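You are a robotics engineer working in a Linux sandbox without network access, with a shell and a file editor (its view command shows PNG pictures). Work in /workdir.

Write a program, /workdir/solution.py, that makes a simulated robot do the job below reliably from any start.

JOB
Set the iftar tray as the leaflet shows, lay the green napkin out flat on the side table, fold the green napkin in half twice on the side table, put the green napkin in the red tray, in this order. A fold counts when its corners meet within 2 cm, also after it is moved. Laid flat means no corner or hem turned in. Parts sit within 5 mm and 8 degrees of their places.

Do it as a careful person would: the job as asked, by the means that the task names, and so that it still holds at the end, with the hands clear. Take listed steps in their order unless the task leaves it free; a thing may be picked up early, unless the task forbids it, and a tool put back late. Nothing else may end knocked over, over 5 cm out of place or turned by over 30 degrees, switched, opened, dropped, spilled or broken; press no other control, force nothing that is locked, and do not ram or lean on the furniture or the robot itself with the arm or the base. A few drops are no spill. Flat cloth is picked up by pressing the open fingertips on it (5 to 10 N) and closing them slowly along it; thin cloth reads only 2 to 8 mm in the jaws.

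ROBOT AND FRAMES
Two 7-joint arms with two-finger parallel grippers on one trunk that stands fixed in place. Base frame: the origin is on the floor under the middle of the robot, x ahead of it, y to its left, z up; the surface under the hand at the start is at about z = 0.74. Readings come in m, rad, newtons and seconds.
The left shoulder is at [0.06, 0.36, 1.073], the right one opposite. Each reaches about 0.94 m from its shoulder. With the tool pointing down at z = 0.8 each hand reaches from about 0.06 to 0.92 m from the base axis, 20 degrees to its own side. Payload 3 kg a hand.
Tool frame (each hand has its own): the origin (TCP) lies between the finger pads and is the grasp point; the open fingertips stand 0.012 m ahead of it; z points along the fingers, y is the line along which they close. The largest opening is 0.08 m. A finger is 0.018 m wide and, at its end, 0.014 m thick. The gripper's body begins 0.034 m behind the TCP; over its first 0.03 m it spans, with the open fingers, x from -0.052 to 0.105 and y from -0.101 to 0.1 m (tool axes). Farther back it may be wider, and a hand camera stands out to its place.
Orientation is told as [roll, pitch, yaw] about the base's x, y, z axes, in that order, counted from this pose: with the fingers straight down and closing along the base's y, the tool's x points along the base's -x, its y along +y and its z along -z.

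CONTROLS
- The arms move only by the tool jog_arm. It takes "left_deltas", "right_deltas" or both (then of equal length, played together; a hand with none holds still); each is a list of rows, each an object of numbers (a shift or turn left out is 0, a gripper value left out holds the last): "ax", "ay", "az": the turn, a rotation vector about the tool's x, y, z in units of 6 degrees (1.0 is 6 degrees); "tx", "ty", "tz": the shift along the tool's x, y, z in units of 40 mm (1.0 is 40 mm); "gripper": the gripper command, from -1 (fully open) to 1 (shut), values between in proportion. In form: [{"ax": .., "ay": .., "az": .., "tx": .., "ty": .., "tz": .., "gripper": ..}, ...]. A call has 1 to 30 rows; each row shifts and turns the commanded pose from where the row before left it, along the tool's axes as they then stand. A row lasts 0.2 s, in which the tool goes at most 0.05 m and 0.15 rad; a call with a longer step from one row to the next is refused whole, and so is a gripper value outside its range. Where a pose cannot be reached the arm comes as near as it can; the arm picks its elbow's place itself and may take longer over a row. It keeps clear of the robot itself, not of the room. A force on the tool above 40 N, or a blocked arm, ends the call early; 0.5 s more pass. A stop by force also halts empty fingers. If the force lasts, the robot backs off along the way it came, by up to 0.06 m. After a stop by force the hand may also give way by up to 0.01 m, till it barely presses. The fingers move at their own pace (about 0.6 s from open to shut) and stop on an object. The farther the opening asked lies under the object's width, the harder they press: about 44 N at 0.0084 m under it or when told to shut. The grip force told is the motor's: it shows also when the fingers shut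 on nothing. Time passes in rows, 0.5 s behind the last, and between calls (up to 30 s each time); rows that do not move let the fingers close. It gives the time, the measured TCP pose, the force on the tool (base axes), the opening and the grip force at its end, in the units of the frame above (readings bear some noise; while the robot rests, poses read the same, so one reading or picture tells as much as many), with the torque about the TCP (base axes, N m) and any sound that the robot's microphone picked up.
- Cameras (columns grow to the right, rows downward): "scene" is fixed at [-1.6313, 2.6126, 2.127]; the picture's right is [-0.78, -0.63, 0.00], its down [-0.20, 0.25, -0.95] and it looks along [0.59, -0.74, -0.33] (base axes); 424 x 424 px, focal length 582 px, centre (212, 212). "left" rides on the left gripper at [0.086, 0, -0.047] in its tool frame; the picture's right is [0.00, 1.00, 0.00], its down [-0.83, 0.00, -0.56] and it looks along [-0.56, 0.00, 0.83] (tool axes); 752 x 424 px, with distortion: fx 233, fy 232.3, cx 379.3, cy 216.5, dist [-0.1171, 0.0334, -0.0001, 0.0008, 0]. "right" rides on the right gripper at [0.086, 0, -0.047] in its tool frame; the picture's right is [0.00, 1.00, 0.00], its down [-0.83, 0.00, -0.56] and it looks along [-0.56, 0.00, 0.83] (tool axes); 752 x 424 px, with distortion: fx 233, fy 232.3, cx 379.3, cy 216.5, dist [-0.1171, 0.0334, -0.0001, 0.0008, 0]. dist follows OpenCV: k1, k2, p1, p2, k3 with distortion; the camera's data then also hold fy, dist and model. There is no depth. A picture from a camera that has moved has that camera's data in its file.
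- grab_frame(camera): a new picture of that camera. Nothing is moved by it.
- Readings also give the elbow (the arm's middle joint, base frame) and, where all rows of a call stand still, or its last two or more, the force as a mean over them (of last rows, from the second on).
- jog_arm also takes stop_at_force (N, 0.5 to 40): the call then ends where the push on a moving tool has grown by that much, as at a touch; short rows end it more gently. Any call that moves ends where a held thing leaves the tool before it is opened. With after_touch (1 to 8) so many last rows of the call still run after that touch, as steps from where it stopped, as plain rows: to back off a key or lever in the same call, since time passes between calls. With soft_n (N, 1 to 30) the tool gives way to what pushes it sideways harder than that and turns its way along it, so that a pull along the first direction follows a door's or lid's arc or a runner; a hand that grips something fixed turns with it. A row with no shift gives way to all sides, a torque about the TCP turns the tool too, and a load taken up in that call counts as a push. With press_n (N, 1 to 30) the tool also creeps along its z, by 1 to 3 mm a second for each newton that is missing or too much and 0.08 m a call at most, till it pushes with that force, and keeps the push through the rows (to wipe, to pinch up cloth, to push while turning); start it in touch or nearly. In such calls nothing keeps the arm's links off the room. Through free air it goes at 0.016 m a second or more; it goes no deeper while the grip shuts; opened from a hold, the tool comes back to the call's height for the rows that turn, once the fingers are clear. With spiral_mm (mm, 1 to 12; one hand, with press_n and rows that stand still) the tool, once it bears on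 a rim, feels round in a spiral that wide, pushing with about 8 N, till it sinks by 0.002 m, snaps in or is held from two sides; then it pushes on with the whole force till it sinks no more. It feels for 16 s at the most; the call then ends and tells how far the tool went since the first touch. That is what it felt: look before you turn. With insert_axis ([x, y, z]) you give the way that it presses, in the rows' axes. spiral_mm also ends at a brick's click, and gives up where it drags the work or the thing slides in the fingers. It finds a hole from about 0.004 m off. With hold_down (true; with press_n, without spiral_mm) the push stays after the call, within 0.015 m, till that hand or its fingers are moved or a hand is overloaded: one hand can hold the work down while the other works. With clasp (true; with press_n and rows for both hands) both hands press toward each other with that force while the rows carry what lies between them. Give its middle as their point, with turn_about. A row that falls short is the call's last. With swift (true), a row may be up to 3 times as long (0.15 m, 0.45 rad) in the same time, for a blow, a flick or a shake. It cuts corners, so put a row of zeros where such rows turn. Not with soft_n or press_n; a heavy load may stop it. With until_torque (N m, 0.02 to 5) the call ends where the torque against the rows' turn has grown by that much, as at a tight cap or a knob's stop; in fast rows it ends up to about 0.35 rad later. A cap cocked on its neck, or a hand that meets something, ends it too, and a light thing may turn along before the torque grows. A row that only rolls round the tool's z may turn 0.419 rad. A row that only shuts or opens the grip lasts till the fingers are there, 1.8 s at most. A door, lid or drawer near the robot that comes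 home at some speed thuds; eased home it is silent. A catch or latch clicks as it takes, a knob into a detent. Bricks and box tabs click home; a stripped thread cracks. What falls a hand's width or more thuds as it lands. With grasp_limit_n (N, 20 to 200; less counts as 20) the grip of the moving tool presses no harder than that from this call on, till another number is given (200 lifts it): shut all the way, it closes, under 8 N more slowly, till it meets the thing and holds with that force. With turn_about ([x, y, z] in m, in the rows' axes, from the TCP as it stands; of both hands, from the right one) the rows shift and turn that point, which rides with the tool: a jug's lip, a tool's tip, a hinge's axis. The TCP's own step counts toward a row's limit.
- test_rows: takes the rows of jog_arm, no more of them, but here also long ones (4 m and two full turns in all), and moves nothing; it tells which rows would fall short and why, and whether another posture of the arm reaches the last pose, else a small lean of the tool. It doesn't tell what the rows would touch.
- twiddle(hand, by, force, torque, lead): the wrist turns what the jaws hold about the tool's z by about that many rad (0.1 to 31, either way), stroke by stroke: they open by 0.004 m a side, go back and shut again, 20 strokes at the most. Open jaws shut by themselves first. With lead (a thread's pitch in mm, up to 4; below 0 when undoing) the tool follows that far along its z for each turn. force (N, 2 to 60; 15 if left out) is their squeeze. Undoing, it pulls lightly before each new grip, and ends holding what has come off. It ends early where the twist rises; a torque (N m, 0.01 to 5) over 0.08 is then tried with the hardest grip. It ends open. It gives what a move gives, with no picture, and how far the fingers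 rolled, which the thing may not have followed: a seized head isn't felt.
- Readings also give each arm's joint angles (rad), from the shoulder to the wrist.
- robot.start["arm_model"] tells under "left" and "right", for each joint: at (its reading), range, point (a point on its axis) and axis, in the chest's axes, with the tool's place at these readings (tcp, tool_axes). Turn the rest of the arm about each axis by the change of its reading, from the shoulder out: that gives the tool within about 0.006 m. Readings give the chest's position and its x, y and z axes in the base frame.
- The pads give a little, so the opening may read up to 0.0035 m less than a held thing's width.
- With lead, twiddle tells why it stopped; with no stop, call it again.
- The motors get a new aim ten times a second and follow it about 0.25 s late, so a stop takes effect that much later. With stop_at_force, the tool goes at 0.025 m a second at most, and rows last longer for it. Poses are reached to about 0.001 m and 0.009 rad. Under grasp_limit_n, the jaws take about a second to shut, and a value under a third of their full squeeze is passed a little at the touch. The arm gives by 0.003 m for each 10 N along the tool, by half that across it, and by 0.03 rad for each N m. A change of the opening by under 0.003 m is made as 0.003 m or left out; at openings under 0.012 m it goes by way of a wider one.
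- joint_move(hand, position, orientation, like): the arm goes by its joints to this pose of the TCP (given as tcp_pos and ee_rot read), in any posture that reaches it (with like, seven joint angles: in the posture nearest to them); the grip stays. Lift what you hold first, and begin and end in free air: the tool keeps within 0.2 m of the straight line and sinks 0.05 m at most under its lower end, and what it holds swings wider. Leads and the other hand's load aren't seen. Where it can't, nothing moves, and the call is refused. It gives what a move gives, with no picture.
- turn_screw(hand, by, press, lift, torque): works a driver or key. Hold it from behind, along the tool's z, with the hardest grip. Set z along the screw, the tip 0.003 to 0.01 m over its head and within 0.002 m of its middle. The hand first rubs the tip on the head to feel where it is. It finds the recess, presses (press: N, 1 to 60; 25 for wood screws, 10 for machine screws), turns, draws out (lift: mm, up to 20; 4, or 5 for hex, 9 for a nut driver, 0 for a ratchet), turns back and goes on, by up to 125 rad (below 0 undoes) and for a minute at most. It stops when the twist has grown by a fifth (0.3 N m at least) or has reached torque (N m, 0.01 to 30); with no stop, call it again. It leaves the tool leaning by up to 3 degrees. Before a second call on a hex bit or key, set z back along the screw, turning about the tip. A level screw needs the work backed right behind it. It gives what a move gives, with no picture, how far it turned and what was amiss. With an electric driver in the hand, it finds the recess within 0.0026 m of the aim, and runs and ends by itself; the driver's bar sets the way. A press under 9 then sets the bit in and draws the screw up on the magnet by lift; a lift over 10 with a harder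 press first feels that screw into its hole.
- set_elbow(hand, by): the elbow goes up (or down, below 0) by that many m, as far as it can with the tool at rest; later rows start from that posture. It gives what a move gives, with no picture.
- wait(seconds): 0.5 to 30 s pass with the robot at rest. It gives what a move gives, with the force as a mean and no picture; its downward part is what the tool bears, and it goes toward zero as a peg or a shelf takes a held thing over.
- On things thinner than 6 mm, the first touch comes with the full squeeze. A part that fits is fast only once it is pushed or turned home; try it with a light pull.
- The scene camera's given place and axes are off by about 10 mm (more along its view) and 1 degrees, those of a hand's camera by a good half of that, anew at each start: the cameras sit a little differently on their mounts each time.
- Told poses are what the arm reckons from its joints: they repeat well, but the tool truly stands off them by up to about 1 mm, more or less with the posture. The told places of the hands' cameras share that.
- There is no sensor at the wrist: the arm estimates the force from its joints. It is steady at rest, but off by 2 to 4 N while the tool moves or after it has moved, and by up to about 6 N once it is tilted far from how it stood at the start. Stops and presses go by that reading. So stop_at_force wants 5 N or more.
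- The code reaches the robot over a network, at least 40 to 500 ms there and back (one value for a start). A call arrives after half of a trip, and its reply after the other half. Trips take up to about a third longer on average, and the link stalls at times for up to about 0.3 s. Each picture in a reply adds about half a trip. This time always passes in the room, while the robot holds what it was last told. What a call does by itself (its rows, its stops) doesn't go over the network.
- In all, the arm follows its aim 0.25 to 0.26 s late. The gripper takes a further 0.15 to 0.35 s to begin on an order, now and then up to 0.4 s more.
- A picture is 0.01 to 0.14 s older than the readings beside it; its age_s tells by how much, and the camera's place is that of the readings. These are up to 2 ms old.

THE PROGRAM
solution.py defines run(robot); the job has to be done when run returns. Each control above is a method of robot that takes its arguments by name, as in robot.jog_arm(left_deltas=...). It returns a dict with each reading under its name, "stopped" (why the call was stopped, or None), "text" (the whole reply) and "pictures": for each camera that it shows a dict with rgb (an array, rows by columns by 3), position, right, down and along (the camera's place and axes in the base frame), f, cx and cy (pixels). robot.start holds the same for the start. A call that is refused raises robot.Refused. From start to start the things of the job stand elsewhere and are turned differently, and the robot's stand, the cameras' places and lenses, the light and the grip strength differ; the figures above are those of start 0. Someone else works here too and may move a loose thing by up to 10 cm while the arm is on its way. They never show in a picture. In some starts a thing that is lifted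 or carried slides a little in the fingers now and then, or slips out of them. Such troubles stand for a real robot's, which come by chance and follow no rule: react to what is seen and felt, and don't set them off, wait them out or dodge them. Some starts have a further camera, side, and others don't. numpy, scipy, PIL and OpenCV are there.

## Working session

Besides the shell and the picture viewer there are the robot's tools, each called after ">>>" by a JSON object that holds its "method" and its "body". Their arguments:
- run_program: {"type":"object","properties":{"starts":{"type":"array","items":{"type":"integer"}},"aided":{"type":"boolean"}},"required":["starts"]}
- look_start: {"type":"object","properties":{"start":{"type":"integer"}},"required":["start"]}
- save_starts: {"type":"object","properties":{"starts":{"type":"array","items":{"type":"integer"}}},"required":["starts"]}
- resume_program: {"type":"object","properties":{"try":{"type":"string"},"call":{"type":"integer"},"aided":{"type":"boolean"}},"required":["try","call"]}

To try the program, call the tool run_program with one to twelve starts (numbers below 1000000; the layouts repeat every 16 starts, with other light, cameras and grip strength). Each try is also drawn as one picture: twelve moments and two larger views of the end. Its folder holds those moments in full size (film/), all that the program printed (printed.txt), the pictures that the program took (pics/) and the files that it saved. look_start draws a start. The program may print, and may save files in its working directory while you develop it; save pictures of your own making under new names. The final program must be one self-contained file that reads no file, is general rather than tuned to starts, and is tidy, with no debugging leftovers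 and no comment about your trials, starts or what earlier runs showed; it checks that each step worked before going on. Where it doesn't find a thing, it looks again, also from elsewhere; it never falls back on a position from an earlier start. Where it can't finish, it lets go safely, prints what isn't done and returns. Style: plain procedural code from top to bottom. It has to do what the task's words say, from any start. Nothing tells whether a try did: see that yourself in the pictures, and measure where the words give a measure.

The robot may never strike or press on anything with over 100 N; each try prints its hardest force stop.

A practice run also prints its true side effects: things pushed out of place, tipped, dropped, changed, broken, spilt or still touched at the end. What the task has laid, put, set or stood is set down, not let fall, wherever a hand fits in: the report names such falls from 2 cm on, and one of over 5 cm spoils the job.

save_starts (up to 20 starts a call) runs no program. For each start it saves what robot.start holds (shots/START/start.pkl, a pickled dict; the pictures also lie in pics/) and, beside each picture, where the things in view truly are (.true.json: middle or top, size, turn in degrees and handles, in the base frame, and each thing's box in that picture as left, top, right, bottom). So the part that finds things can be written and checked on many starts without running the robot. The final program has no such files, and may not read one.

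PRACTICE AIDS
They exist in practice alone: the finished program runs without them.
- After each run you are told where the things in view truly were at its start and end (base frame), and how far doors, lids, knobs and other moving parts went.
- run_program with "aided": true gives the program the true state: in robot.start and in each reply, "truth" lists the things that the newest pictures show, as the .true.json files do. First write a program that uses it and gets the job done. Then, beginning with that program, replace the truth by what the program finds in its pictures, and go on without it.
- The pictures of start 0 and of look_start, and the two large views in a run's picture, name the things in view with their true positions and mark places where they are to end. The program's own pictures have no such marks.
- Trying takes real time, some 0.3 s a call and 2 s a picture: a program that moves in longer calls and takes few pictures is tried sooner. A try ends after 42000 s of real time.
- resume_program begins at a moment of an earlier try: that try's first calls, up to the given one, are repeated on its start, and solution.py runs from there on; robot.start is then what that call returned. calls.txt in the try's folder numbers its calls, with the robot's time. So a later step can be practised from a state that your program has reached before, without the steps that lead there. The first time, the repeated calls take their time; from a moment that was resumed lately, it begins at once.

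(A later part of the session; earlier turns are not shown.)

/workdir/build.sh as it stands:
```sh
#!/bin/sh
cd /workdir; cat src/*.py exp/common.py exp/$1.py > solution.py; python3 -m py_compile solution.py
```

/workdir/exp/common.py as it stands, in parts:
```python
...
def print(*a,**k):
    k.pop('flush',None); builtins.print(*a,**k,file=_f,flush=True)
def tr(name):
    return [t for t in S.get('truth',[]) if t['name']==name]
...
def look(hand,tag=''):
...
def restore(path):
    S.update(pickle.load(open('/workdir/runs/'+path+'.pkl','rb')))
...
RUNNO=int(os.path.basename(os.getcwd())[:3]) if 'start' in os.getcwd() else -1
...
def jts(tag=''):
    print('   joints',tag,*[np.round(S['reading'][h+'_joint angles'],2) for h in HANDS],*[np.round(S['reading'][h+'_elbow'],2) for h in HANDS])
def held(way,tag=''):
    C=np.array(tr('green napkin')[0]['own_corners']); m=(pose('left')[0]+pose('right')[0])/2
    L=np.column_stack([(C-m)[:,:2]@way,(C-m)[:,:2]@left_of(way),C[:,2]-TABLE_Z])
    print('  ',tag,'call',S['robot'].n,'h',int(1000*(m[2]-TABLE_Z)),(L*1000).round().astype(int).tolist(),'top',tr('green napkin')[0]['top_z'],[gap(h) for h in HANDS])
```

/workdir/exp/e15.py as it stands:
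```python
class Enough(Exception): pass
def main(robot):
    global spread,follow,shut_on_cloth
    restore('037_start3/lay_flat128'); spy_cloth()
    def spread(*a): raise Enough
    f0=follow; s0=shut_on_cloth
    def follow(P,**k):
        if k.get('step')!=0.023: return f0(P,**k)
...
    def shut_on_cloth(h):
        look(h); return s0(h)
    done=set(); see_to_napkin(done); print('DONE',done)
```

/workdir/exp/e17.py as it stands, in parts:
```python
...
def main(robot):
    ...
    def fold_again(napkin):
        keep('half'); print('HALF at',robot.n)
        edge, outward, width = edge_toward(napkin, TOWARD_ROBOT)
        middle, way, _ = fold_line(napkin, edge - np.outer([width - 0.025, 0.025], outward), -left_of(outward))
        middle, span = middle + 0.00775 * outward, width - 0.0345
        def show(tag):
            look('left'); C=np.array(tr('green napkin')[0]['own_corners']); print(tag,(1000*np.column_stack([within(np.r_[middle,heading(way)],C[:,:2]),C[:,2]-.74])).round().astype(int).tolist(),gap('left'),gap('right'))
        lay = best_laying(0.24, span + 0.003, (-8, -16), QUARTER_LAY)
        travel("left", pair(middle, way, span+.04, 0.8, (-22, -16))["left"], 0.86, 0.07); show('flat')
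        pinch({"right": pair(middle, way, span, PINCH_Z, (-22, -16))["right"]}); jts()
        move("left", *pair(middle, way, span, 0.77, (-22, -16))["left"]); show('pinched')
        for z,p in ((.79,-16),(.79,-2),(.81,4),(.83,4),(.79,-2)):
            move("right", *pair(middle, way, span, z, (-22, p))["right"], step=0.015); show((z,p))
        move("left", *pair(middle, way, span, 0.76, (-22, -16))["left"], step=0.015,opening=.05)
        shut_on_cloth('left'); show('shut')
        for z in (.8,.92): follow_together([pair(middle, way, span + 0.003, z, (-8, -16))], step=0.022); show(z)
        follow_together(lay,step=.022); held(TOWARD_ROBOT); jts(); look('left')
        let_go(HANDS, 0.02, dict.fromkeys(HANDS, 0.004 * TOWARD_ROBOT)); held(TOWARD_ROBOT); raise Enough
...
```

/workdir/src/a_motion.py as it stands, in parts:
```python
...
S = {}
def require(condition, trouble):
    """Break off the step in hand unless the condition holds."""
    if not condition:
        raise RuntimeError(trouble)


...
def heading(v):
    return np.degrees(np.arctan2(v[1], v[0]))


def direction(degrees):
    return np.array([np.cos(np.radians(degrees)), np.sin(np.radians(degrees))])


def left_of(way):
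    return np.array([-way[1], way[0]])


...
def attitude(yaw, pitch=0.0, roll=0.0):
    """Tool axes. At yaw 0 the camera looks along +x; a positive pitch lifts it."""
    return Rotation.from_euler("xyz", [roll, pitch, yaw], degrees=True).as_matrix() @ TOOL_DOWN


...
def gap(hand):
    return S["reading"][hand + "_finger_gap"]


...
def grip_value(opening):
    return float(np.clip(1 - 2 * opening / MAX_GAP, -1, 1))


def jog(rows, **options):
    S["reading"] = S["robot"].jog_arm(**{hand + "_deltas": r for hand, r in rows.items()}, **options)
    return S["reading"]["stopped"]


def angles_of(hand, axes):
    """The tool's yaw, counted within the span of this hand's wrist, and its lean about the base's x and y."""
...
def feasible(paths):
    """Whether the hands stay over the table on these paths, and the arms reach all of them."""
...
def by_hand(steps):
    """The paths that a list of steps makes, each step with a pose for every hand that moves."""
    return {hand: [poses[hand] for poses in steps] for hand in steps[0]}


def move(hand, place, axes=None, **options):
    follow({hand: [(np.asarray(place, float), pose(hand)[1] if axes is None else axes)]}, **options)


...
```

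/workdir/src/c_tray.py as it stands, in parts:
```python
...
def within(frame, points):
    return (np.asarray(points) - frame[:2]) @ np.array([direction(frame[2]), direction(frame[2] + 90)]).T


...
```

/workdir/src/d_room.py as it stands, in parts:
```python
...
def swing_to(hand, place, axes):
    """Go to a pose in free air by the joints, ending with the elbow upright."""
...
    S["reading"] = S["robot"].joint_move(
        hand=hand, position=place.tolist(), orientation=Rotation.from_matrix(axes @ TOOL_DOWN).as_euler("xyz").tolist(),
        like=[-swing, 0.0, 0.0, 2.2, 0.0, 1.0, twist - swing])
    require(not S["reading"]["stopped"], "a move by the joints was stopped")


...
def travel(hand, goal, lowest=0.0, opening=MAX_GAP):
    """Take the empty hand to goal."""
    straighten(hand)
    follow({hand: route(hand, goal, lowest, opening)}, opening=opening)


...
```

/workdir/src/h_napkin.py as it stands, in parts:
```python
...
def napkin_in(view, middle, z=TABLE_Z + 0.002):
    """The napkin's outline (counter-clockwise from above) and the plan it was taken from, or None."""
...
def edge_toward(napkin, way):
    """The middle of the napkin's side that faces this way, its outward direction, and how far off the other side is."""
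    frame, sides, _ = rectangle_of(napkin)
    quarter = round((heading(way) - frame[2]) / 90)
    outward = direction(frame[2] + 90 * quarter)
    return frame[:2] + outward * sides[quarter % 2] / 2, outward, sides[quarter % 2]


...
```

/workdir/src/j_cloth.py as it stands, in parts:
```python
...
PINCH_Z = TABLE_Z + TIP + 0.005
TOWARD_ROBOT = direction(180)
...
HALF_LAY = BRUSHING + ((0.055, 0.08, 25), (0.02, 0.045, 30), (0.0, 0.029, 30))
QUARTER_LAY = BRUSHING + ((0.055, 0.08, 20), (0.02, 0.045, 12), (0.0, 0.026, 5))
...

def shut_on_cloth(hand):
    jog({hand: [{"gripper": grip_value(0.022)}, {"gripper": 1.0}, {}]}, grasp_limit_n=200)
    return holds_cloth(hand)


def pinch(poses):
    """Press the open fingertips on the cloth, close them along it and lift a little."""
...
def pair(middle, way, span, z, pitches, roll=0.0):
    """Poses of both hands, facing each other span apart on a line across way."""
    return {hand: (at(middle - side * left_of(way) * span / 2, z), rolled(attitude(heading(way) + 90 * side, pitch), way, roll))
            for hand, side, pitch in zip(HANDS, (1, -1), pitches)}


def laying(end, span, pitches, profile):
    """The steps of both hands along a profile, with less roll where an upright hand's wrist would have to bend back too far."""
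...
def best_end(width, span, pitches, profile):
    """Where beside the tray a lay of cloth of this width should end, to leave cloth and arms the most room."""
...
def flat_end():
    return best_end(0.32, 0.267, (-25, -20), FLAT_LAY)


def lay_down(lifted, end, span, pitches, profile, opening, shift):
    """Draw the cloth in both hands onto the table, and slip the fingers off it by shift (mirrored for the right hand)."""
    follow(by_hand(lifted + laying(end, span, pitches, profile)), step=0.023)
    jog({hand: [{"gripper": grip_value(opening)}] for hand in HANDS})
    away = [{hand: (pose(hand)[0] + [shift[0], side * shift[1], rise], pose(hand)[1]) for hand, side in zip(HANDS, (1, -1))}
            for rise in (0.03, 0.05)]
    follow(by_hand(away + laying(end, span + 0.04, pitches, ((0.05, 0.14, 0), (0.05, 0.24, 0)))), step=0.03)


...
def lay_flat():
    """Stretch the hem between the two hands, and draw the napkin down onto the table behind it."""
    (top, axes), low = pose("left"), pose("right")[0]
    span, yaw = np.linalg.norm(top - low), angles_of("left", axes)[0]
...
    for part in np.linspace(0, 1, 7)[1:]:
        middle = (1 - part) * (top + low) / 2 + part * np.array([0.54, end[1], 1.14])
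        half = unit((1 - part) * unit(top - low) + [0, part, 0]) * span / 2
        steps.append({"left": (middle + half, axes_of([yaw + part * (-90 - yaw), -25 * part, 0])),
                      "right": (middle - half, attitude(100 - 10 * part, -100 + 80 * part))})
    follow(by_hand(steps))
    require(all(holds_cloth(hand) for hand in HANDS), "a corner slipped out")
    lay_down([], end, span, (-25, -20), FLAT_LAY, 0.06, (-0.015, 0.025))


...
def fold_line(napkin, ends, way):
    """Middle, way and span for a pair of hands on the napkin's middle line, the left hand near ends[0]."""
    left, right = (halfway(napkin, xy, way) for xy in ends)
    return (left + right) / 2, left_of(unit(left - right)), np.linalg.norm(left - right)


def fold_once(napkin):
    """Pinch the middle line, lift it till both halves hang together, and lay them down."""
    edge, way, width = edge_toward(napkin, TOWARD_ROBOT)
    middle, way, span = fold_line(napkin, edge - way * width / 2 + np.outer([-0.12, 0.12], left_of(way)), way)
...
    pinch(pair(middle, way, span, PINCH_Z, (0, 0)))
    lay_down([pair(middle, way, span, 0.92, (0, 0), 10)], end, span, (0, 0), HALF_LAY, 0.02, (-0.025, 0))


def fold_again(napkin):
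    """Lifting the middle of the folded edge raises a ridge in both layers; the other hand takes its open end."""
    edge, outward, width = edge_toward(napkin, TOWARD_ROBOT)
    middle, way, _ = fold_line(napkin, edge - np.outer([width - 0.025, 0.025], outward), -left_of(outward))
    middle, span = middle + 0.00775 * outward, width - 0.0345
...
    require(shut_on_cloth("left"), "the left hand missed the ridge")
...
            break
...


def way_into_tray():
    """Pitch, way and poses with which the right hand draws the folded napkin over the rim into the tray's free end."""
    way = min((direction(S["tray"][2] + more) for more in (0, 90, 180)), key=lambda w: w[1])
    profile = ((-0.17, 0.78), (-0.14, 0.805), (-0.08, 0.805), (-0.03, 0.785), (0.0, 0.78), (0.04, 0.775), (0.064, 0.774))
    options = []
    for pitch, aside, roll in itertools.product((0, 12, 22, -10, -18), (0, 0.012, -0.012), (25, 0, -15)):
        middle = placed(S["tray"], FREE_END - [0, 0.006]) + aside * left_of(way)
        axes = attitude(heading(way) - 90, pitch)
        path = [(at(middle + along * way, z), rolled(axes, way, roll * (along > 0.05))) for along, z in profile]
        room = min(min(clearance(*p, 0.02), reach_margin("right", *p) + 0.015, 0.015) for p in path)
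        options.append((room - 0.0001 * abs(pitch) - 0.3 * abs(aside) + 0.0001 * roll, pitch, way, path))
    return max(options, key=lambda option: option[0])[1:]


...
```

```bash
cd /workdir; cut -c1-200 runs/046_start2/log.txt
```

```text
    elbow 3 [-0.0559, -0.636, 1.2039] ['main', 'park', 'straighten', 'attempt']
   joints  [-0.14  0.42  0.27  2.21 -0.08  0.92 -2.96] [ 1.48  0.89 -0.44  1.51  0.01  0.66  1.21] [0.26 0.37 1.33] [ 0.12 -0.07  1.21]
[0.413, 0.293]
   (-8, -16) direct:Ym turnfirst:mm turn@.5:YY turn-y:YY turnnear:YY
   (-8, -22) direct:YY turnfirst:YY turn@.5:YY turn-y:YY turnnear:YY
   (-12, -22) direct:YY turnfirst:YY turn@.5:YY turn-y:YY turnnear:YY
   (-16, -22) direct:YY turnfirst:YY turn@.5:YY turn-y:YY turnnear:YY
   (-20, -22) direct:YY turnfirst:YY turn@.5:YY turn-y:YY turnnear:YY
   joints  [-0.22  0.29  0.19  2.4  -0.09  0.84 -3.1 ] [ 0.99  1.1   0.43  1.08 -0.84  1.04  1.64] [0.23 0.38 1.35] [ 0.2  -0.08  1.15]
[0.363, 0.372]
   (-8, -16) direct:Ym turnfirst:mY turn@.5:mm turn-y:mm turnnear:mm
   (-8, -22) direct:Ym turnfirst:mY turn@.5:mm turn-y:mY turnnear:YY
   (-12, -22) direct:Ym turnfirst:mY turn@.5:mm turn-y:mY turnnear:YY
   (-16, -22) direct:Ym turnfirst:mm turn@.5:mm turn-y:mY turnnear:YY
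   (-20, -22) direct:YY turnfirst:mm turn@.5:mm turn-y:YY turnnear:YY
    ! 34 test_rows right hand would fall short: row 1, 2, 3 (row 1: the arm would meet the other arm; short by 0.022 m and 0.0 rad; no clear posture reaches the last pose from here; it does with the t
move broke off: a pose is out of reach.
    ! 35 test_rows right hand would fall short: row 1, 2 (row 1: the arm would meet the other arm; short by 0.019 m and 0.0 rad; no clear posture reaches the last pose from here; it does with the tool
move broke off: a pose is out of reach.
    ! 36 test_rows right hand would fall short: row 1 (row 1: the arm would meet the other arm; short by 0.009 m and 0.0 rad; no clear posture reaches the last pose from here; it does with the tool tu
move broke off: a pose is out of reach.
    ! 37 test_rows right hand would fall short: row 1, 2, 3, 4 (row 1: the arm would meet the other arm; short by 0.036 m and 0.0 rad; another posture of the arm reaches the last pose)
travel broke off: a pose is out of reach.
EXC RuntimeError('the right arm is stuck') [('main', 1490), ('park', 564), ('require', 23)]
```

```bash
cd /workdir
python3 - <<'E'
p='src/d_room.py'; s=open(p).read()
s=s.replace("angles_of(hand, axes)[0]])\n    S[","angles_of(hand, axes)[0]]) * (1 if hand == \"left\" else -1)\n    S[")
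open(p,'w').write(s)
p='src/j_cloth.py'; s=open(p).read()
s=s.replace('def lay_down(lifted, width, span,','def lay_down(lifted, end, span,').replace('''    end = best_end(width, span, pitches, profile)
    follow(by_hand(lifted''','''    follow(by_hand(lifted''')
s=s.replace("lay_down([], 0.32, span,","lay_down([], end, span,").replace("steps, y = [], flat_end()[1]","steps, end = [], flat_end()").replace("[0.54, y, 1.14]","[0.54, end[1], 1.14]")
s=s.replace('''    pinch(pair(middle, way, span, PINCH_Z, (0, 0)))
    lay_down([pair(middle, way, span, 0.92, (0, 0), 10)], 0.31,''','''    end = best_end(0.31, span, (0, 0), HALF_LAY)
    pinch(pair(middle, way, span, PINCH_Z, (0, 0)))
    lay_down([pair(middle, way, span, 0.92, (0, 0), 10)], end,''')
a=s.index('    pinch({"right": pair(middle, way, span, PINCH_Z, (-22, -16))'); b=s.index('def way_into_tray')
s=s[:a]+'''    end = best_end(0.24, span, (-8, -22), QUARTER_LAY)
    pinch({"right": pair(middle, way, span, PINCH_Z, (-22, -22))["right"]})
    move("right", *pair(middle, way, span, 0.79, (-22, -22))["right"], step=0.015)
    travel("left", pair(middle, way, span, 0.82, (-22, -22))["left"], 0.86, 0.05)
    move("left", *pair(middle, way, span, 0.758, (-22, -22))["left"], step=0.015)
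    require(shut_on_cloth("left"), "the left hand missed the ridge")
    span += 0.003
    for pitches, detour in itertools.product(((-8, -22), (-20, -22)), ((), ((0.42, -0.05, 135), (0.45, 0, 180)))):
        lifted = [pair(middle, way, span, z, pitches) for z in (0.8, 0.92)]
        lifted += [pair(np.array([x, end[1] + y]), direction(yaw), span, 0.92, pitches) for x, y, yaw in detour]
        if feasible(by_hand(lifted + laying(end, span, pitches, QUARTER_LAY))):
            break
    lay_down(lifted, end, span, pitches, QUARTER_LAY, 0.02, (-0.004, 0))


'''+s[b:]
open(p,'w').write(s)
p='exp/e15.py'; s=open(p).read()
a=s.index("        cut="); b=s.index("    def shut_on")
s=s[:a]+'''        jts(); f0(P,**k); held(TOWARD_ROBOT,'laid'); jts(); look('left'); look('right')
'''+s[b:]
open(p,'w').write(s)
E
grep -n "twist = np.radians\|swing, twist" src/d_room.py; ./build.sh e15
```

```text
151:    swing, twist = np.radians([bearing(hand, place - 0.2 * axes[:, 2]), angles_of(hand, axes)[0]]) * (1 if hand == "left" else -1)
```

>>> {"method": "resume_program", "body": {"try": "037_start3", "call": 137, "aided": true}}

```text
start 3: the program ran to its end; ended at 334 s after 91 calls; force stops 0; side effects: none; picture: runs/047_start3/film.png
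truly, at the start (base frame, m): red tray middle [0.422, -0.032, 0.748], turned 81.0 degrees; steel coaster middle [0.473, -0.321, 0.758], turned -86.0 degrees; tea glass middle [0.585, -0.429, 0.784], turned 171.0 degrees; glass cover middle [0.567, -0.225, 0.766], turned -114.0 degrees; date bowl middle [0.366, -0.252, 0.762], turned -86.0 degrees; date middle [0.482, -0.234, 0.759], turned -19.0 degrees; green napkin middle [0.476, 0.158, 0.759], its own corners [[0.447, 0.129, 0.741], [0.393, 0.172, 0.756], [0.443, 0.205, 0.754], [0.563, 0.099, 0.743]], 27% lying open; side table top [0.625, -0.065, 0.74], turned -90.0 degrees; red tray top [0.476, -0.041, 0.744], turned 81.0 degrees; iftar tray leaflet middle [0.801, -0.1, 0.873], turned -79.0 degrees; wooden board middle [0.446, -0.281, 0.745], turned -86.0 degrees
truly, at the end (base frame, m): red tray middle [0.422, -0.032, 0.748], turned 81.0 degrees; steel coaster middle [0.473, -0.321, 0.758], turned -86.0 degrees; tea glass middle [0.585, -0.429, 0.784], turned 171.0 degrees; glass cover middle [0.567, -0.225, 0.766], turned -114.0 degrees; date bowl middle [0.366, -0.252, 0.762], turned -86.0 degrees; date middle [0.265, -0.238, 0.749], turned -84.0 degrees; date middle [0.482, -0.234, 0.759], turned -19.0 degrees; date middle [0.272, -0.334, 0.749], turned -85.0 degrees; green napkin middle [0.478, -0.035, 0.747], its own corners [[0.406, 0.035, 0.745], [0.422, 0.052, 0.745], [0.422, 0.052, 0.746], [0.417, 0.043, 0.746]], 27% lying open; side table top [0.625, -0.065, 0.74], turned -90.0 degrees; red tray top [0.476, -0.041, 0.744], turned 81.0 degrees; wooden board middle [0.446, -0.281, 0.745], turned -86.0 degrees; iftar tray leaflet middle [0.801, -0.1, 0.873], turned -79.0 degrees
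```

```bash
cd /workdir; cut -c1-250 runs/047_start3/log.txt | tail -n +14
```

```text
fold_once call 25 t 220.0: {..} -> None
  [pic 3 left call 33 t 231.5 see_to_napkin/see_napkin]
see_napkin call 33 t 231.5: left [0.5299 0.3081] -> {..}
   area 0.516 True [  0.474   0.291 -89.791] [308. 156.] [8. 7. 3. 1.]
   napkin [[0.549, 0.44, 0.742], [0.547, 0.446, 0.741], [0.547, 0.14, 0.741], [0.547, 0.137, 0.741]] 0.51 0.754
   dist [3, 6, 300, 303, 306, 309]
pinch call 40 t 248.6: {..} -> None
    call 40 t 248.6 294 None [0.4059 0.2874 0.7715] [  0.2  -0.2 -21.7] F [ 0.8 -1.5 -3.3] gap 0.0029 13.6
  [pic 4 left call 47 t 256.4 see_to_napkin/fold_again/shut_on_cloth]
shut_on_cloth call 48 t 259.7: left -> True
    call 48 t 259.7 387 None [0.5272 0.2882 0.7589] [-179.7    0.3   21.8] F [-1.1  1.   4.8] gap 0.0029 30.6
   joints  [ 0.04  0.55  0.1   2.17 -0.01  0.8  -3.  ] [ 0.75  0.99  0.51  1.44 -1.06  0.87  1.76] [0.29 0.34 1.3 ] [ 0.26 -0.12  1.19]
   laid call 52 h 26 [[-101, -103, 1], [-128, -90, 1], [-129, -89, 1], [-116, -94, 1]] top 0.776 [0.0031, 0.0029]
   joints  [-1.61  1.25  1.18  2.67 -1.78  0.94 -0.53] [ 0.21  1.01  0.72  1.85 -1.27  0.32  0.18] [0.12 0.67 1.14] [ 0.34 -0.25  1.19]
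  [pic 5 left call 53 t 271.6 see_to_napkin/fold_again/lay_down/follow]
  [pic 6 right call 54 t 271.6 see_to_napkin/fold_again/lay_down/follow]
fold_again call 57 t 276.6: {..} -> None
  [pic 7 left call 66 t 292.4 see_to_napkin/see_napkin]
see_napkin call 66 t 292.4: left [0.4741 0.2926] -> {..}
   area 0.259 True [  0.48    0.269 -83.66 ] [165. 152.] [ 4. 16. 13.  4.]
   napkin [[0.525, 0.358, 0.741], [0.552, 0.345, 0.741], [0.553, 0.344, 0.741], [0.54, 0.35, 0.741]] 0.27 0.773
   dist [1, 13, 14, 17, 29, 31]
  [pic 8 right call 74 t 304.4 see_to_napkin/draw_into_tray/shut_on_cloth]
shut_on_cloth call 75 t 306.4: right -> True
    call 75 t 306.4 626 None [0.4158 0.2619 0.7611] [96.1  0.  -0.1] F [0.7 0.2 1.2] gap 0.0023 31.3
    elbow 80 [0.1827, -0.4811, 1.35] ['draw_into_tray', 'let_go', 'follow', 'follow']
draw_into_tray call 80 t 316.4: {..} -> None
  [pic 9 left call 88 t 330.8 see_to_napkin/see_napkin]
  [pic 10 left call 91 t 333.7 see_to_napkin/see_napkin]
see_napkin call 91 t 333.7: left [0.4799 0.2674] -> {..}
   area 0.252 True [ 0.479 -0.038 -8.213] [161. 153.] [ 5. 14. 11.  4.]
   napkin [[0.406, 0.035, 0.745], [0.422, 0.052, 0.745], [0.422, 0.052, 0.746], [0.417, 0.043, 0.746]] 0.27 0.774
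   dist [1, 10, 10, 13, 23, 23]
DONE {'in tray', 'flat', 'half', 'folded'}
```

```bash
cd /workdir && cat zoom.py sheet.py dev.py && python3 sheet.py 047_start3 2 1.0 4 5 6 7 8 10
```

```text
from dev import *
# zoom.py run cols scale [pics]: crops below the fingers
d,cols,sc=sys.argv[1],int(sys.argv[2]),float(sys.argv[3]); sel=[]
for a in sys.argv[4:]: sel+=list(range(int(a.split('-')[0]),int(a.split('-')[-1])+1))
ims=[]
for r in d.split(','):
  for v in views(r,sel or None):
    im=cv2.resize(cv2.convertScaleAbs(v['rgb'][::-1,::-1][0:340,183:563],alpha=1.3),None,fx=sc,fy=sc,interpolation=cv2.INTER_AREA)
    cv2.putText(im,f"{v['n']} {v['hand'][0]}",(5,18),0,0.6,(255,255,0),2); ims.append(im)
save('a',tile(ims,cols))
from dev import *
# sheet.py run cols scale [n n n | a-b]  -> v/a.png
d,cols,sc=sys.argv[1],int(sys.argv[2]),float(sys.argv[3])
sel=[]
for a in sys.argv[4:]: sel+=list(range(int(a.split('-')[0]),int(a.split('-')[-1])+1))
ims=[]
for v in views(d,sel or None):
    im=cv2.resize(v['rgb'][::-1,::-1],None,fx=sc,fy=sc,interpolation=cv2.INTER_AREA)
    cv2.putText(im,f"{v['n']} {v['hand'][0]}",(5,18),0,0.6,(255,255,0),2); ims.append(im)
save('a',tile(ims,cols))
import sys,pickle,glob,time
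for f in sorted(glob.glob('/workdir/src/*.py')): exec(compile(open(f).read(),f,'exec'))
np.set_printoptions(precision=4,suppress=True,linewidth=200)
PIX=0.0
def views(d,sel=None):
    if not d.startswith(('runs','/')): d='/workdir/runs/'+d
    f=open(f'{d}/log.pkl','rb'); V=[]
    while True:
        try: v=pickle.load(f)
        except Exception: break
        S['mount']=v['mount']
        if sel is None or (sel(v) if callable(sel) else v['n'] in sel):
            v['rgb']=cv2.imdecode(v['rgb'],1); V.append(v); S.update(v['state'])
    S.setdefault('obstacles',{}); S.setdefault('wall',-1.0)
    return V
def tru(V,name):
    for v in V:
        t=[t for t in v['truth'] if t['name']==name]
        if t: return t
def save(n,im):
    im=np.clip(im,0,255).astype(np.uint8)
    cv2.imwrite(f'/workdir/v/{n}.png',im[...,::-1] if im.ndim==3 else im)
def tile(ims,cols):
    ims=list(ims)
    while len(ims)%cols: ims.append(ims[0]*0)
    return np.vstack([np.hstack(ims[i:i+cols]) for i in range(0,len(ims),cols)])
```

View /workdir/v/a.png

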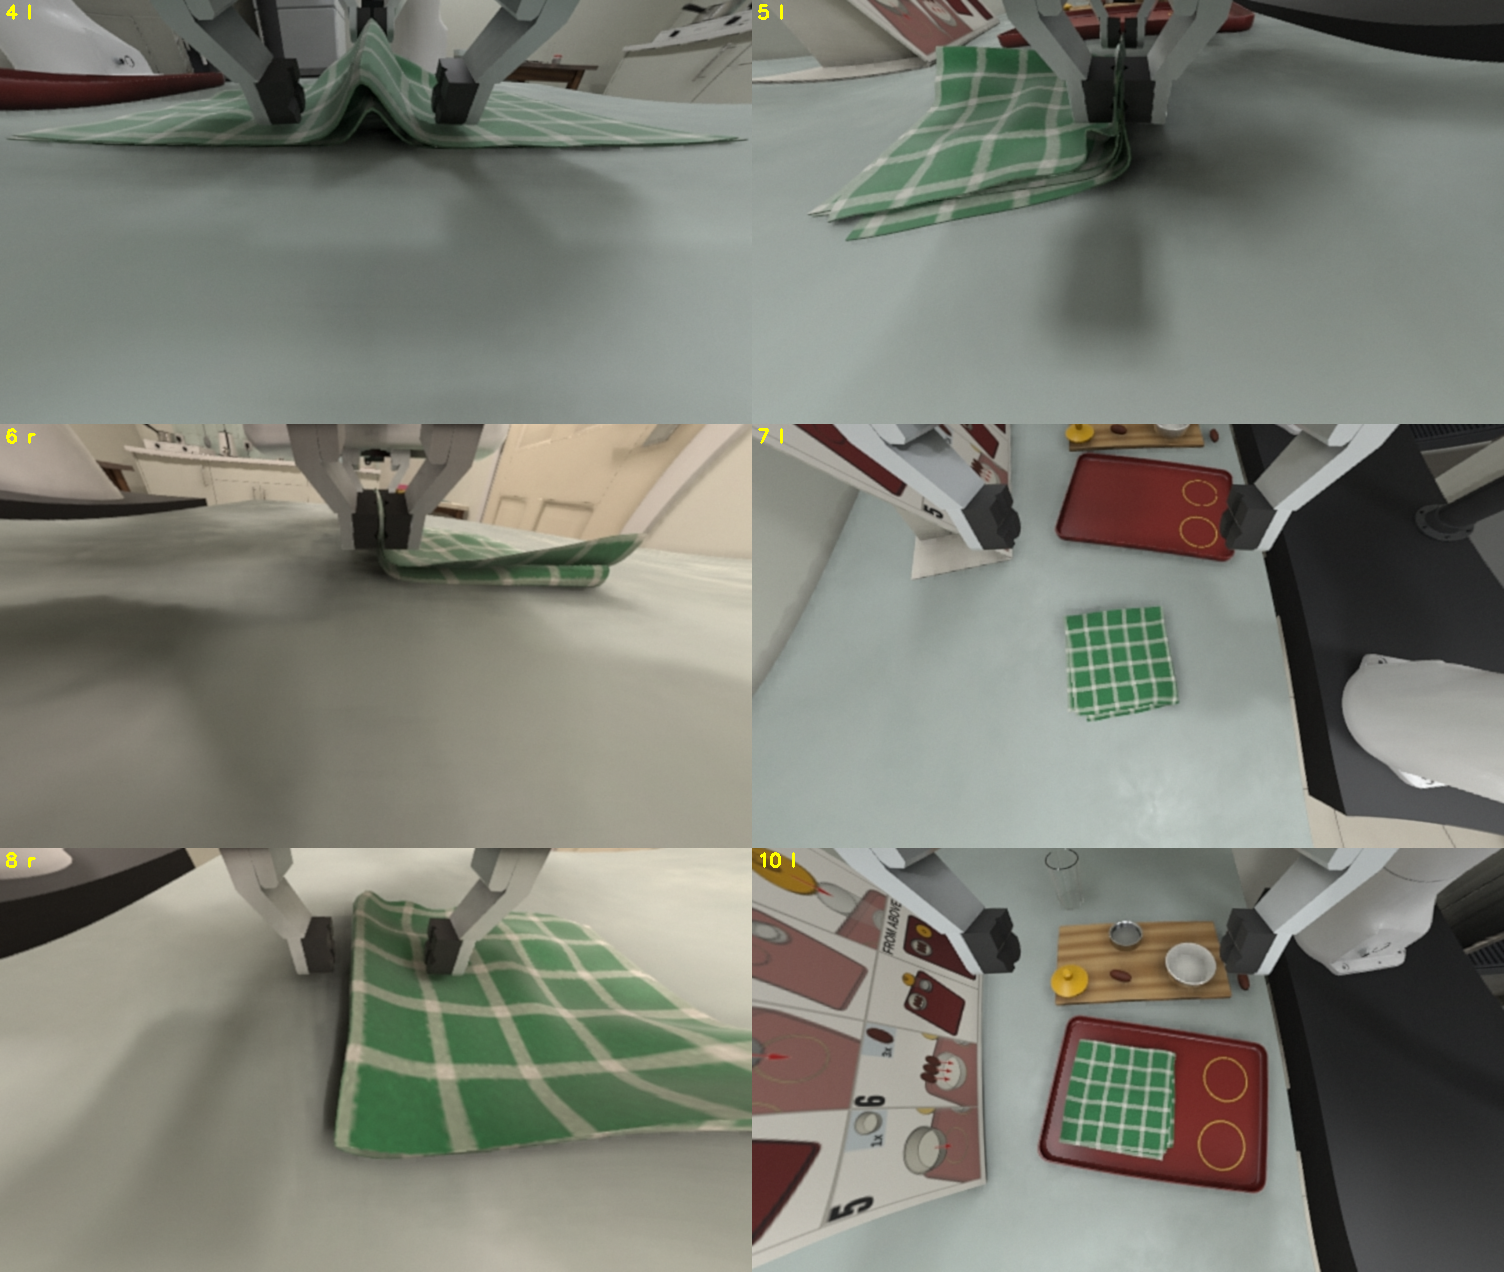

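```bash
cd /workdir
cat > exp/e17.py <<'E'
def main(robot):
    restore('047_start3/fold_once25')
    po,lift,nz,op,inset={48:(-16,.79,None,.05,.025),49:(-16,.805,.765,.04,.025),50:(-22,.80,None,.04,.025)}[RUNNO]
    napkin=napkin_in(look('left'),np.array([.48,.29]))
    edge, outward, width = edge_toward(napkin, TOWARD_ROBOT)
    middle, way, _ = fold_line(napkin, edge - np.outer([width - 0.025, 0.025], outward), -left_of(outward))
    middle, span = middle + (inset-.0095)/2 * outward, width - inset-.0095
    def show(tag,pic=True):
        if pic: look('left')
        C=np.array(tr('green napkin')[0]['own_corners']); L=1000*np.column_stack([within(np.r_[middle,heading(way)],C[:,:2]),C[:,2]-.74])
        print(tag,robot.n,L.round().astype(int).tolist(),'outer/inner',round(L[0,0]-L[3,0]),round(L[1,0]-L[2,0]),gap('left'),gap('right'))
    P=lambda z,h,s=0,pl=-22:pair(middle,way,span+s,z,(pl,po))[h]
    show('flat',False); move('left',[.55,.45,1.0],attitude(-120))
    pinch({"right": P(PINCH_Z,'right')}); show('pinched',False)
    move("right", *P(lift,'right'), step=0.015)
    travel("left", P(.82,'left'), 0.86, op); move('left',*P(.775,'left')); show('lifted')
    if nz:
        move("left", *P(nz,'left'), step=0.015); show('down'); shut_on_cloth('left')
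    else:
        move("left", *P(PINCH_Z,'left'), step=0.008); show('down')
        jog({'left': [{}] * 4 + [{"gripper": grip_value(o)} for o in np.arange(op-.007,.01,-.007)] + [{'gripper':1},{}]}, press_n=6, grasp_limit_n=200)
    show('shut'); span+=.003
    for z in (.8,.92): follow(by_hand([pair(middle, way, span, z, (-8, -22))]), step=0.022); show(z,z>.9)
    end=best_end(0.24, span, (-8, -22), QUARTER_LAY)
    follow(by_hand(laying(end,span,(-8,-22),QUARTER_LAY)),step=.023); held(TOWARD_ROBOT); look('left')
    C=np.array(tr('green napkin')[0]['own_corners']); print('dist',sorted(int(1000*np.linalg.norm(a-b)) for a,b in itertools.combinations(C,2)))
E
./build.sh e17
```

```text
(no output)
```

>>> {"method": "resume_program", "body": {"try": "047_start3", "call": 170, "aided": true}}

```text
start 3: the program ran to its end; ended at 271 s after 28 calls; force stops 0; side effects: napkin is still touched; picture: runs/048_start3/film.png
truly, at the start (base frame, m): red tray middle [0.422, -0.032, 0.748], turned 81.0 degrees; steel coaster middle [0.473, -0.321, 0.758], turned -86.0 degrees; tea glass middle [0.585, -0.429, 0.784], turned 171.0 degrees; glass cover middle [0.567, -0.225, 0.766], turned -114.0 degrees; date bowl middle [0.366, -0.252, 0.762], turned -86.0 degrees; date middle [0.482, -0.234, 0.759], turned -19.0 degrees; green napkin middle [0.476, 0.158, 0.759], its own corners [[0.447, 0.129, 0.741], [0.393, 0.172, 0.756], [0.443, 0.205, 0.754], [0.563, 0.099, 0.743]], 27% lying open; side table top [0.625, -0.065, 0.74], turned -90.0 degrees; red tray top [0.476, -0.041, 0.744], turned 81.0 degrees; iftar tray leaflet middle [0.801, -0.1, 0.873], turned -79.0 degrees; wooden board middle [0.446, -0.281, 0.745], turned -86.0 degrees
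truly, at the end (base frame, m): red tray middle [0.422, -0.032, 0.748], turned 81.0 degrees; steel coaster middle [0.473, -0.321, 0.758], turned -86.0 degrees; tea glass middle [0.585, -0.429, 0.784], turned 171.0 degrees; glass cover middle [0.567, -0.225, 0.766], turned -114.0 degrees; date bowl middle [0.366, -0.252, 0.762], turned -86.0 degrees; date middle [0.265, -0.238, 0.749], turned -84.0 degrees; date middle [0.482, -0.234, 0.759], turned -19.0 degrees; date middle [0.272, -0.334, 0.749], turned -85.0 degrees; green napkin middle [0.484, 0.288, 0.847], its own corners [[0.566, 0.304, 0.791], [0.558, 0.3, 0.772], [0.564, 0.296, 0.783], [0.561, 0.285, 0.787]], 7% lying open; side table top [0.625, -0.065, 0.74], turned -90.0 degrees; red tray top [0.476, -0.041, 0.744], turned 81.0 degrees
```

>>> {"method": "resume_program", "body": {"try": "047_start3", "call": 170, "aided": true}}

```text
start 3: the program ran to its end; ended at 268 s after 28 calls; force stops 0; side effects: napkin is still touched; picture: runs/049_start3/film.png
truly, at the start (base frame, m): red tray middle [0.422, -0.032, 0.748], turned 81.0 degrees; steel coaster middle [0.473, -0.321, 0.758], turned -86.0 degrees; tea glass middle [0.585, -0.429, 0.784], turned 171.0 degrees; glass cover middle [0.567, -0.225, 0.766], turned -114.0 degrees; date bowl middle [0.366, -0.252, 0.762], turned -86.0 degrees; date middle [0.482, -0.234, 0.759], turned -19.0 degrees; green napkin middle [0.476, 0.158, 0.759], its own corners [[0.447, 0.129, 0.741], [0.393, 0.172, 0.756], [0.443, 0.205, 0.754], [0.563, 0.099, 0.743]], 27% lying open; side table top [0.625, -0.065, 0.74], turned -90.0 degrees; red tray top [0.476, -0.041, 0.744], turned 81.0 degrees; iftar tray leaflet middle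 [0.801, -0.1, 0.873], turned -79.0 degrees; wooden board middle [0.446, -0.281, 0.745], turned -86.0 degrees
truly, at the end (base frame, m): red tray middle [0.422, -0.032, 0.748], turned 81.0 degrees; steel coaster middle [0.473, -0.321, 0.758], turned -86.0 degrees; tea glass middle [0.585, -0.429, 0.784], turned 171.0 degrees; glass cover middle [0.567, -0.225, 0.766], turned -114.0 degrees; date bowl middle [0.366, -0.252, 0.762], turned -86.0 degrees; date middle [0.265, -0.238, 0.749], turned -84.0 degrees; date middle [0.482, -0.234, 0.759], turned -19.0 degrees; date middle [0.272, -0.334, 0.749], turned -85.0 degrees; green napkin middle [0.478, 0.287, 0.845], its own corners [[0.556, 0.304, 0.788], [0.55, 0.295, 0.768], [0.551, 0.292, 0.772], [0.546, 0.286, 0.781]], 7% lying open; side table top [0.625, -0.065, 0.74], turned -90.0 degrees; red tray top [0.476, -0.041, 0.744], turned 81.0 degrees
```

>>> {"method": "resume_program", "body": {"try": "047_start3", "call": 170, "aided": true}}

```text
start 3: the program ran to its end; ended at 270 s after 28 calls; force stops 0; side effects: napkin is still touched; picture: runs/050_start3/film.png
truly, at the start (base frame, m): red tray middle [0.422, -0.032, 0.748], turned 81.0 degrees; steel coaster middle [0.473, -0.321, 0.758], turned -86.0 degrees; tea glass middle [0.585, -0.429, 0.784], turned 171.0 degrees; glass cover middle [0.567, -0.225, 0.766], turned -114.0 degrees; date bowl middle [0.366, -0.252, 0.762], turned -86.0 degrees; date middle [0.482, -0.234, 0.759], turned -19.0 degrees; green napkin middle [0.476, 0.158, 0.759], its own corners [[0.447, 0.129, 0.741], [0.393, 0.172, 0.756], [0.443, 0.205, 0.754], [0.563, 0.099, 0.743]], 27% lying open; side table top [0.625, -0.065, 0.74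], turned -90.0 degrees; red tray top [0.476, -0.041, 0.744], turned 81.0 degrees; iftar tray leaflet middle [0.801, -0.1, 0.873], turned -79.0 degrees; wooden board middle [0.446, -0.281, 0.745], turned -86.0 degrees
truly, at the end (base frame, m): red tray middle [0.422, -0.032, 0.748], turned 81.0 degrees; steel coaster middle [0.473, -0.321, 0.758], turned -86.0 degrees; tea glass middle [0.585, -0.429, 0.784], turned 171.0 degrees; glass cover middle [0.567, -0.225, 0.766], turned -114.0 degrees; date bowl middle [0.366, -0.252, 0.762], turned -86.0 degrees; date middle [0.265, -0.238, 0.749], turned -84.0 degrees; date middle [0.482, -0.234, 0.759], turned -19.0 degrees; date middle [0.272, -0.334, 0.749], turned -85.0 degrees; green napkin middle [0.478, 0.288, 0.845], its own corners [[0.559, 0.307, 0.79], [0.55, 0.287, 0.769], [0.55, 0.279, 0.769], [0.556, 0.266, 0.791]], 7% lying open; side table top [0.625, -0.065, 0.74], turned -90.0 degrees; red tray top [0.476, -0.041, 0.744], turned 81.0 degrees
```

```bash
cd /workdir; for r in 048 049 050; do ls -l --time-style=full-iso runs/${r}_start3/log.txt | cut -c24-70; grep -v "\[pic" runs/${r}_start3/log.txt | cut -c1-200; done
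```

```text
t 1306 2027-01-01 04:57:30.007371367 +0000 runs
flat 1 [[152, -82, 2], [158, -80, 1], [-148, -81, 1], [-151, -81, 1]] outer/inner 303 306 0.0798 0.0798
pinched 10 [[146, -66, 2], [152, -64, 1], [-148, -69, 1], [-149, -66, 1]] outer/inner 295 300 0.0798 0.0034
lifted 17 [[141, -63, 2], [147, -61, 1], [-143, -65, 1], [-143, -62, 2]] outer/inner 284 290 0.0499 0.0034
down 20 [[140, -62, 2], [147, -61, 1], [-143, -65, 1], [-142, -62, 2]] outer/inner 282 290 0.0499 0.0034
shut 22 [[116, -78, 2], [129, -73, 1], [-121, -77, 1], [-119, -75, 2]] outer/inner 235 250 0.0036 0.0034
0.8 24 [[101, -87, 2], [114, -82, 1], [-108, -87, 1], [-106, -85, 2]] outer/inner 207 222 0.0034 0.0034
0.92 27 [[19, -99, 52], [14, -90, 32], [10, -96, 43], [-2, -94, 47]] outer/inner 21 4 0.0034 0.0034
    ! 28 test_rows left hand would fall short: row 24 (row 24: the arm would meet the other arm; short by 0.011 m and 0.017 rad; no clear posture reaches the last pose from here; it does with the tool
EXC RuntimeError('a pose is out of reach') [('main', 1510), ('follow', 153), ('require', 23)]
t 1304 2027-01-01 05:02:27.659542122 +0000 runs
flat 1 [[152, -82, 2], [158, -80, 1], [-148, -80, 1], [-151, -80, 1]] outer/inner 303 306 0.0798 0.0798
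pinched 10 [[145, -67, 2], [151, -65, 1], [-148, -69, 1], [-148, -66, 1]] outer/inner 293 299 0.0798 0.0031
lifted 17 [[134, -60, 2], [141, -58, 1], [-136, -58, 1], [-137, -56, 1]] outer/inner 271 277 0.0398 0.0031
down 20 [[134, -60, 2], [141, -58, 1], [-136, -58, 1], [-137, -56, 1]] outer/inner 271 277 0.0398 0.0031
shut 22 [[119, -67, 2], [130, -63, 1], [-120, -67, 1], [-116, -66, 2]] outer/inner 235 250 0.0034 0.0031
0.8 24 [[103, -81, 2], [114, -77, 1], [-113, -76, 1], [-109, -75, 2]] outer/inner 212 227 0.0034 0.0031
0.92 27 [[12, -90, 48], [7, -83, 28], [2, -84, 32], [-2, -80, 42]] outer/inner 14 5 0.0034 0.0031
    ! 28 test_rows left hand would fall short: row 9 (row 9: the arm would meet the other arm; short by 0.004 m and 0.052 rad; no clear posture reaches the last pose from here; it does with the tool t
EXC RuntimeError('a pose is out of reach') [('main', 1510), ('follow', 153), ('require', 23)]
t 1308 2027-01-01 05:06:05.499731439 +0000 runs
flat 1 [[152, -82, 2], [158, -80, 1], [-148, -80, 1], [-151, -80, 1]] outer/inner 303 306 0.0798 0.0798
pinched 10 [[146, -66, 2], [152, -64, 1], [-148, -69, 1], [-149, -67, 1]] outer/inner 295 300 0.0798 0.0031
lifted 17 [[136, -60, 2], [143, -58, 1], [-139, -60, 1], [-139, -58, 1]] outer/inner 275 282 0.0398 0.0031
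down 20 [[135, -60, 2], [142, -58, 1], [-138, -60, 1], [-139, -58, 1]] outer/inner 274 280 0.0398 0.0031
shut 22 [[119, -70, 2], [131, -64, 1], [-126, -68, 1], [-121, -70, 1]] outer/inner 240 257 0.0029 0.0031
0.8 24 [[106, -81, 2], [118, -75, 1], [-120, -72, 1], [-110, -76, 1]] outer/inner 216 238 0.0029 0.0031
0.92 27 [[18, -93, 50], [-7, -83, 29], [-14, -83, 29], [-24, -89, 52]] outer/inner 42 7 0.0029 0.0031
    ! 28 test_rows left hand would fall short: row 6 (row 6: the arm would meet the other arm; short by 0.004 m and 0.052 rad; no clear posture reaches the last pose from here; it does with the tool t
EXC RuntimeError('a pose is out of reach') [('main', 1510), ('follow', 153), ('require', 23)]
```

```bash
cd /workdir && sed -n '/^def main/,$p' runs/033_start0/solution.py; grep -v "\[pic" runs/033_start0/log.txt | cut -c1-200 | head -40; python3 zoom.py 048_start3,049_start3 4 1.0 1-4
```

```text
def main(robot):
    restore('030_start0/fold1'); spy_cloth(); spot=S['spot']
    F,sides=np.array([0.5183,0.089,45.768]),[0.307,0.1557]; yaw=pair_yaw(direction(F[2]+90))
    a,b=sides[1]/2-0.0095,sides[1]/2-0.025; span=a+b; m=F[:2]+direction(yaw)*(a-b)/2
    P=lambda z:pair(m,yaw,span,z)
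    if not pinch({'left':P(PINCH_Z)['left']}): return
    move('left',*P(0.79)['left'],step=0.015)
    h='right'; A=attitude(yaw,-22); go({h:route(h,(P(0.82)[h][0],A),0.86,0.05)},opening=0.05)
    go({h:[(P(0.760)[h][0],A)]},step=0.015); look(h)
    jog({h:[{'gripper':grip_value(0.025)},{'gripper':1},{}]}); rep(h); span+=0.003
    def Q(e,y,z):
        p=pair(e,y,span,z); return {'left':p['left'],'right':(p['right'][0],attitude(y,-8))}
    follow_pairs([Q(m,yaw,0.80),Q(m,yaw,0.92)],0.025)
    lay2(lambda e,z:Q(e,90,z),spot+[-0.06,-0.02],np.array([-1.,0]),roll=5)
    clear_the_view(spot); n=see_napkin(spot); keep('fold2')
    go({'left':route('left',(np.array([0.38,0.56,1.02]),attitude(-20)))})
    F,sides,_=rectangle_of(n); k=min(range(4),key=lambda k:direction(F[2]+90*k)[0]); out=direction(F[2]+90*k); edge=F[:2]+out*sides[k%2]/2
    A=attitude(heading(out)-90); g=edge-0.014*out
    go({h:route(h,(at(g,0.80),A),0.86,0.05)},opening=0.04); look(h)
    pinch({h:(at(g,PINCH_Z+0.003),A)}); look(h); nap()
    T=S['tray']; way=-direction(T[2]+90); end=placed(T,FREE_END)+0.06*way
    go({h:[(at(g-0.03*out,0.84),A),(at(g-0.1*out,0.93),attitude(heading(out)-90))]},step=0.025)
    lay2(lambda e,z:{h:(at(e,z),attitude(heading(way)-90))},end,way,TRAY_Z)
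    look_at(h,at(placed(T,FREE_END),0.744),20,40,0.22); nap(); look_at(h,at(placed(T,FREE_END),0.744),110,-10,0.22)
pinch call 4 t 195.4: {..} -> True
    call 4 t 195.4 236 None [0.4697 0.1376 0.7746] [-44.3 -11.  -11. ] F [-0.4 -0.5  0.3] gap 0.0039 8.9
 call 9 t 204.6 320 None [0.5569 0.0521 0.7614] [135.5  15.6  15.5] F [1.  0.8 0.7] gap 0.0027 44.0
 call 11 t 209.2 363 None [0.6302 0.1111 0.9202] [-90.2 -15.9   0.2] F [-1.3 -0.8 -0.7] gap 0.0039 8.6
 call 11 t 209.2 363 None [ 0.6297 -0.0117  0.9205] [90.3  7.8 -0.2] F [ 0.3  1.5 -1.3] gap 0.0027 44.3
   napkin [[0.65, -0.037, 0.782], [0.647, -0.027, 0.775], [0.626, -0.022, 0.771], [0.621, -0.031, 0.78]] 0.07 0.927
   napkin [[0.605, -0.039, 0.741], [0.609, -0.029, 0.741], [0.605, -0.025, 0.741], [0.591, -0.032, 0.741]] 0.16 0.855
   napkin [[0.591, -0.039, 0.742], [0.596, -0.03, 0.743], [0.592, -0.027, 0.742], [0.578, -0.033, 0.741]] 0.22 0.816
   napkin [[0.579, -0.04, 0.743], [0.586, -0.031, 0.743], [0.582, -0.027, 0.742], [0.569, -0.034, 0.741]] 0.24 0.772
   napkin [[0.58, -0.04, 0.743], [0.586, -0.031, 0.743], [0.583, -0.027, 0.742], [0.57, -0.034, 0.741]] 0.27 0.769
see_napkin call 22 t 225.0: [0.515 0.07 ] -> {..}
   area 0.265 True [ 0.5169  0.0425 -4.4474] [0.1587 0.1575] [0.0103 0.003  0.0009 0.0104] hems [(154, -95), (148, -3), (143, 81), (128, 176)]
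   napkin [[0.58, -0.04, 0.743], [0.586, -0.031, 0.743], [0.583, -0.027, 0.742], [0.57, -0.034, 0.741]] 0.27 0.769
KEPT fold2 at call 22
pinch call 29 t 241.6: {..} -> True
    call 29 t 241.6 567 None [0.4514 0.0465 0.7774] [85.2  0.4  0.1] F [ 0.   0.4 -1.8] gap 0.0023 43.8
   napkin [[0.561, -0.037, 0.743], [0.579, -0.027, 0.743], [0.578, -0.024, 0.742], [0.565, -0.031, 0.741]] 0.24 0.785
 call 32 t 246.9 638 None [ 0.6112 -0.2433  0.9235] [92.9  0.  -0.1] F [-0.2 -0.4 -0.3] gap 0.0023 44.2
   napkin [[0.634, -0.319, 0.796], [0.628, -0.304, 0.773], [0.612, -0.301, 0.768], [0.608, -0.303, 0.77]] 0.08 0.93
   napkin [[0.576, -0.318, 0.745], [0.603, -0.309, 0.746], [0.596, -0.313, 0.746], [0.592, -0.31, 0.745]] 0.16 0.861
   napkin [[0.568, -0.326, 0.745], [0.594, -0.313, 0.747], [0.59, -0.318, 0.746], [0.586, -0.316, 0.745]] 0.21 0.819
   napkin [[0.561, -0.33, 0.746], [0.585, -0.313, 0.747], [0.582, -0.318, 0.746], [0.578, -0.319, 0.745]] 0.25 0.777
   napkin [[0.562, -0.33, 0.746], [0.585, -0.313, 0.747], [0.583, -0.318, 0.746], [0.578, -0.319, 0.745]] 0.27 0.766
   napkin [[0.562, -0.33, 0.746], [0.585, -0.313, 0.747], [0.583, -0.318, 0.746], [0.578, -0.319, 0.745]] 0.27 0.766
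```

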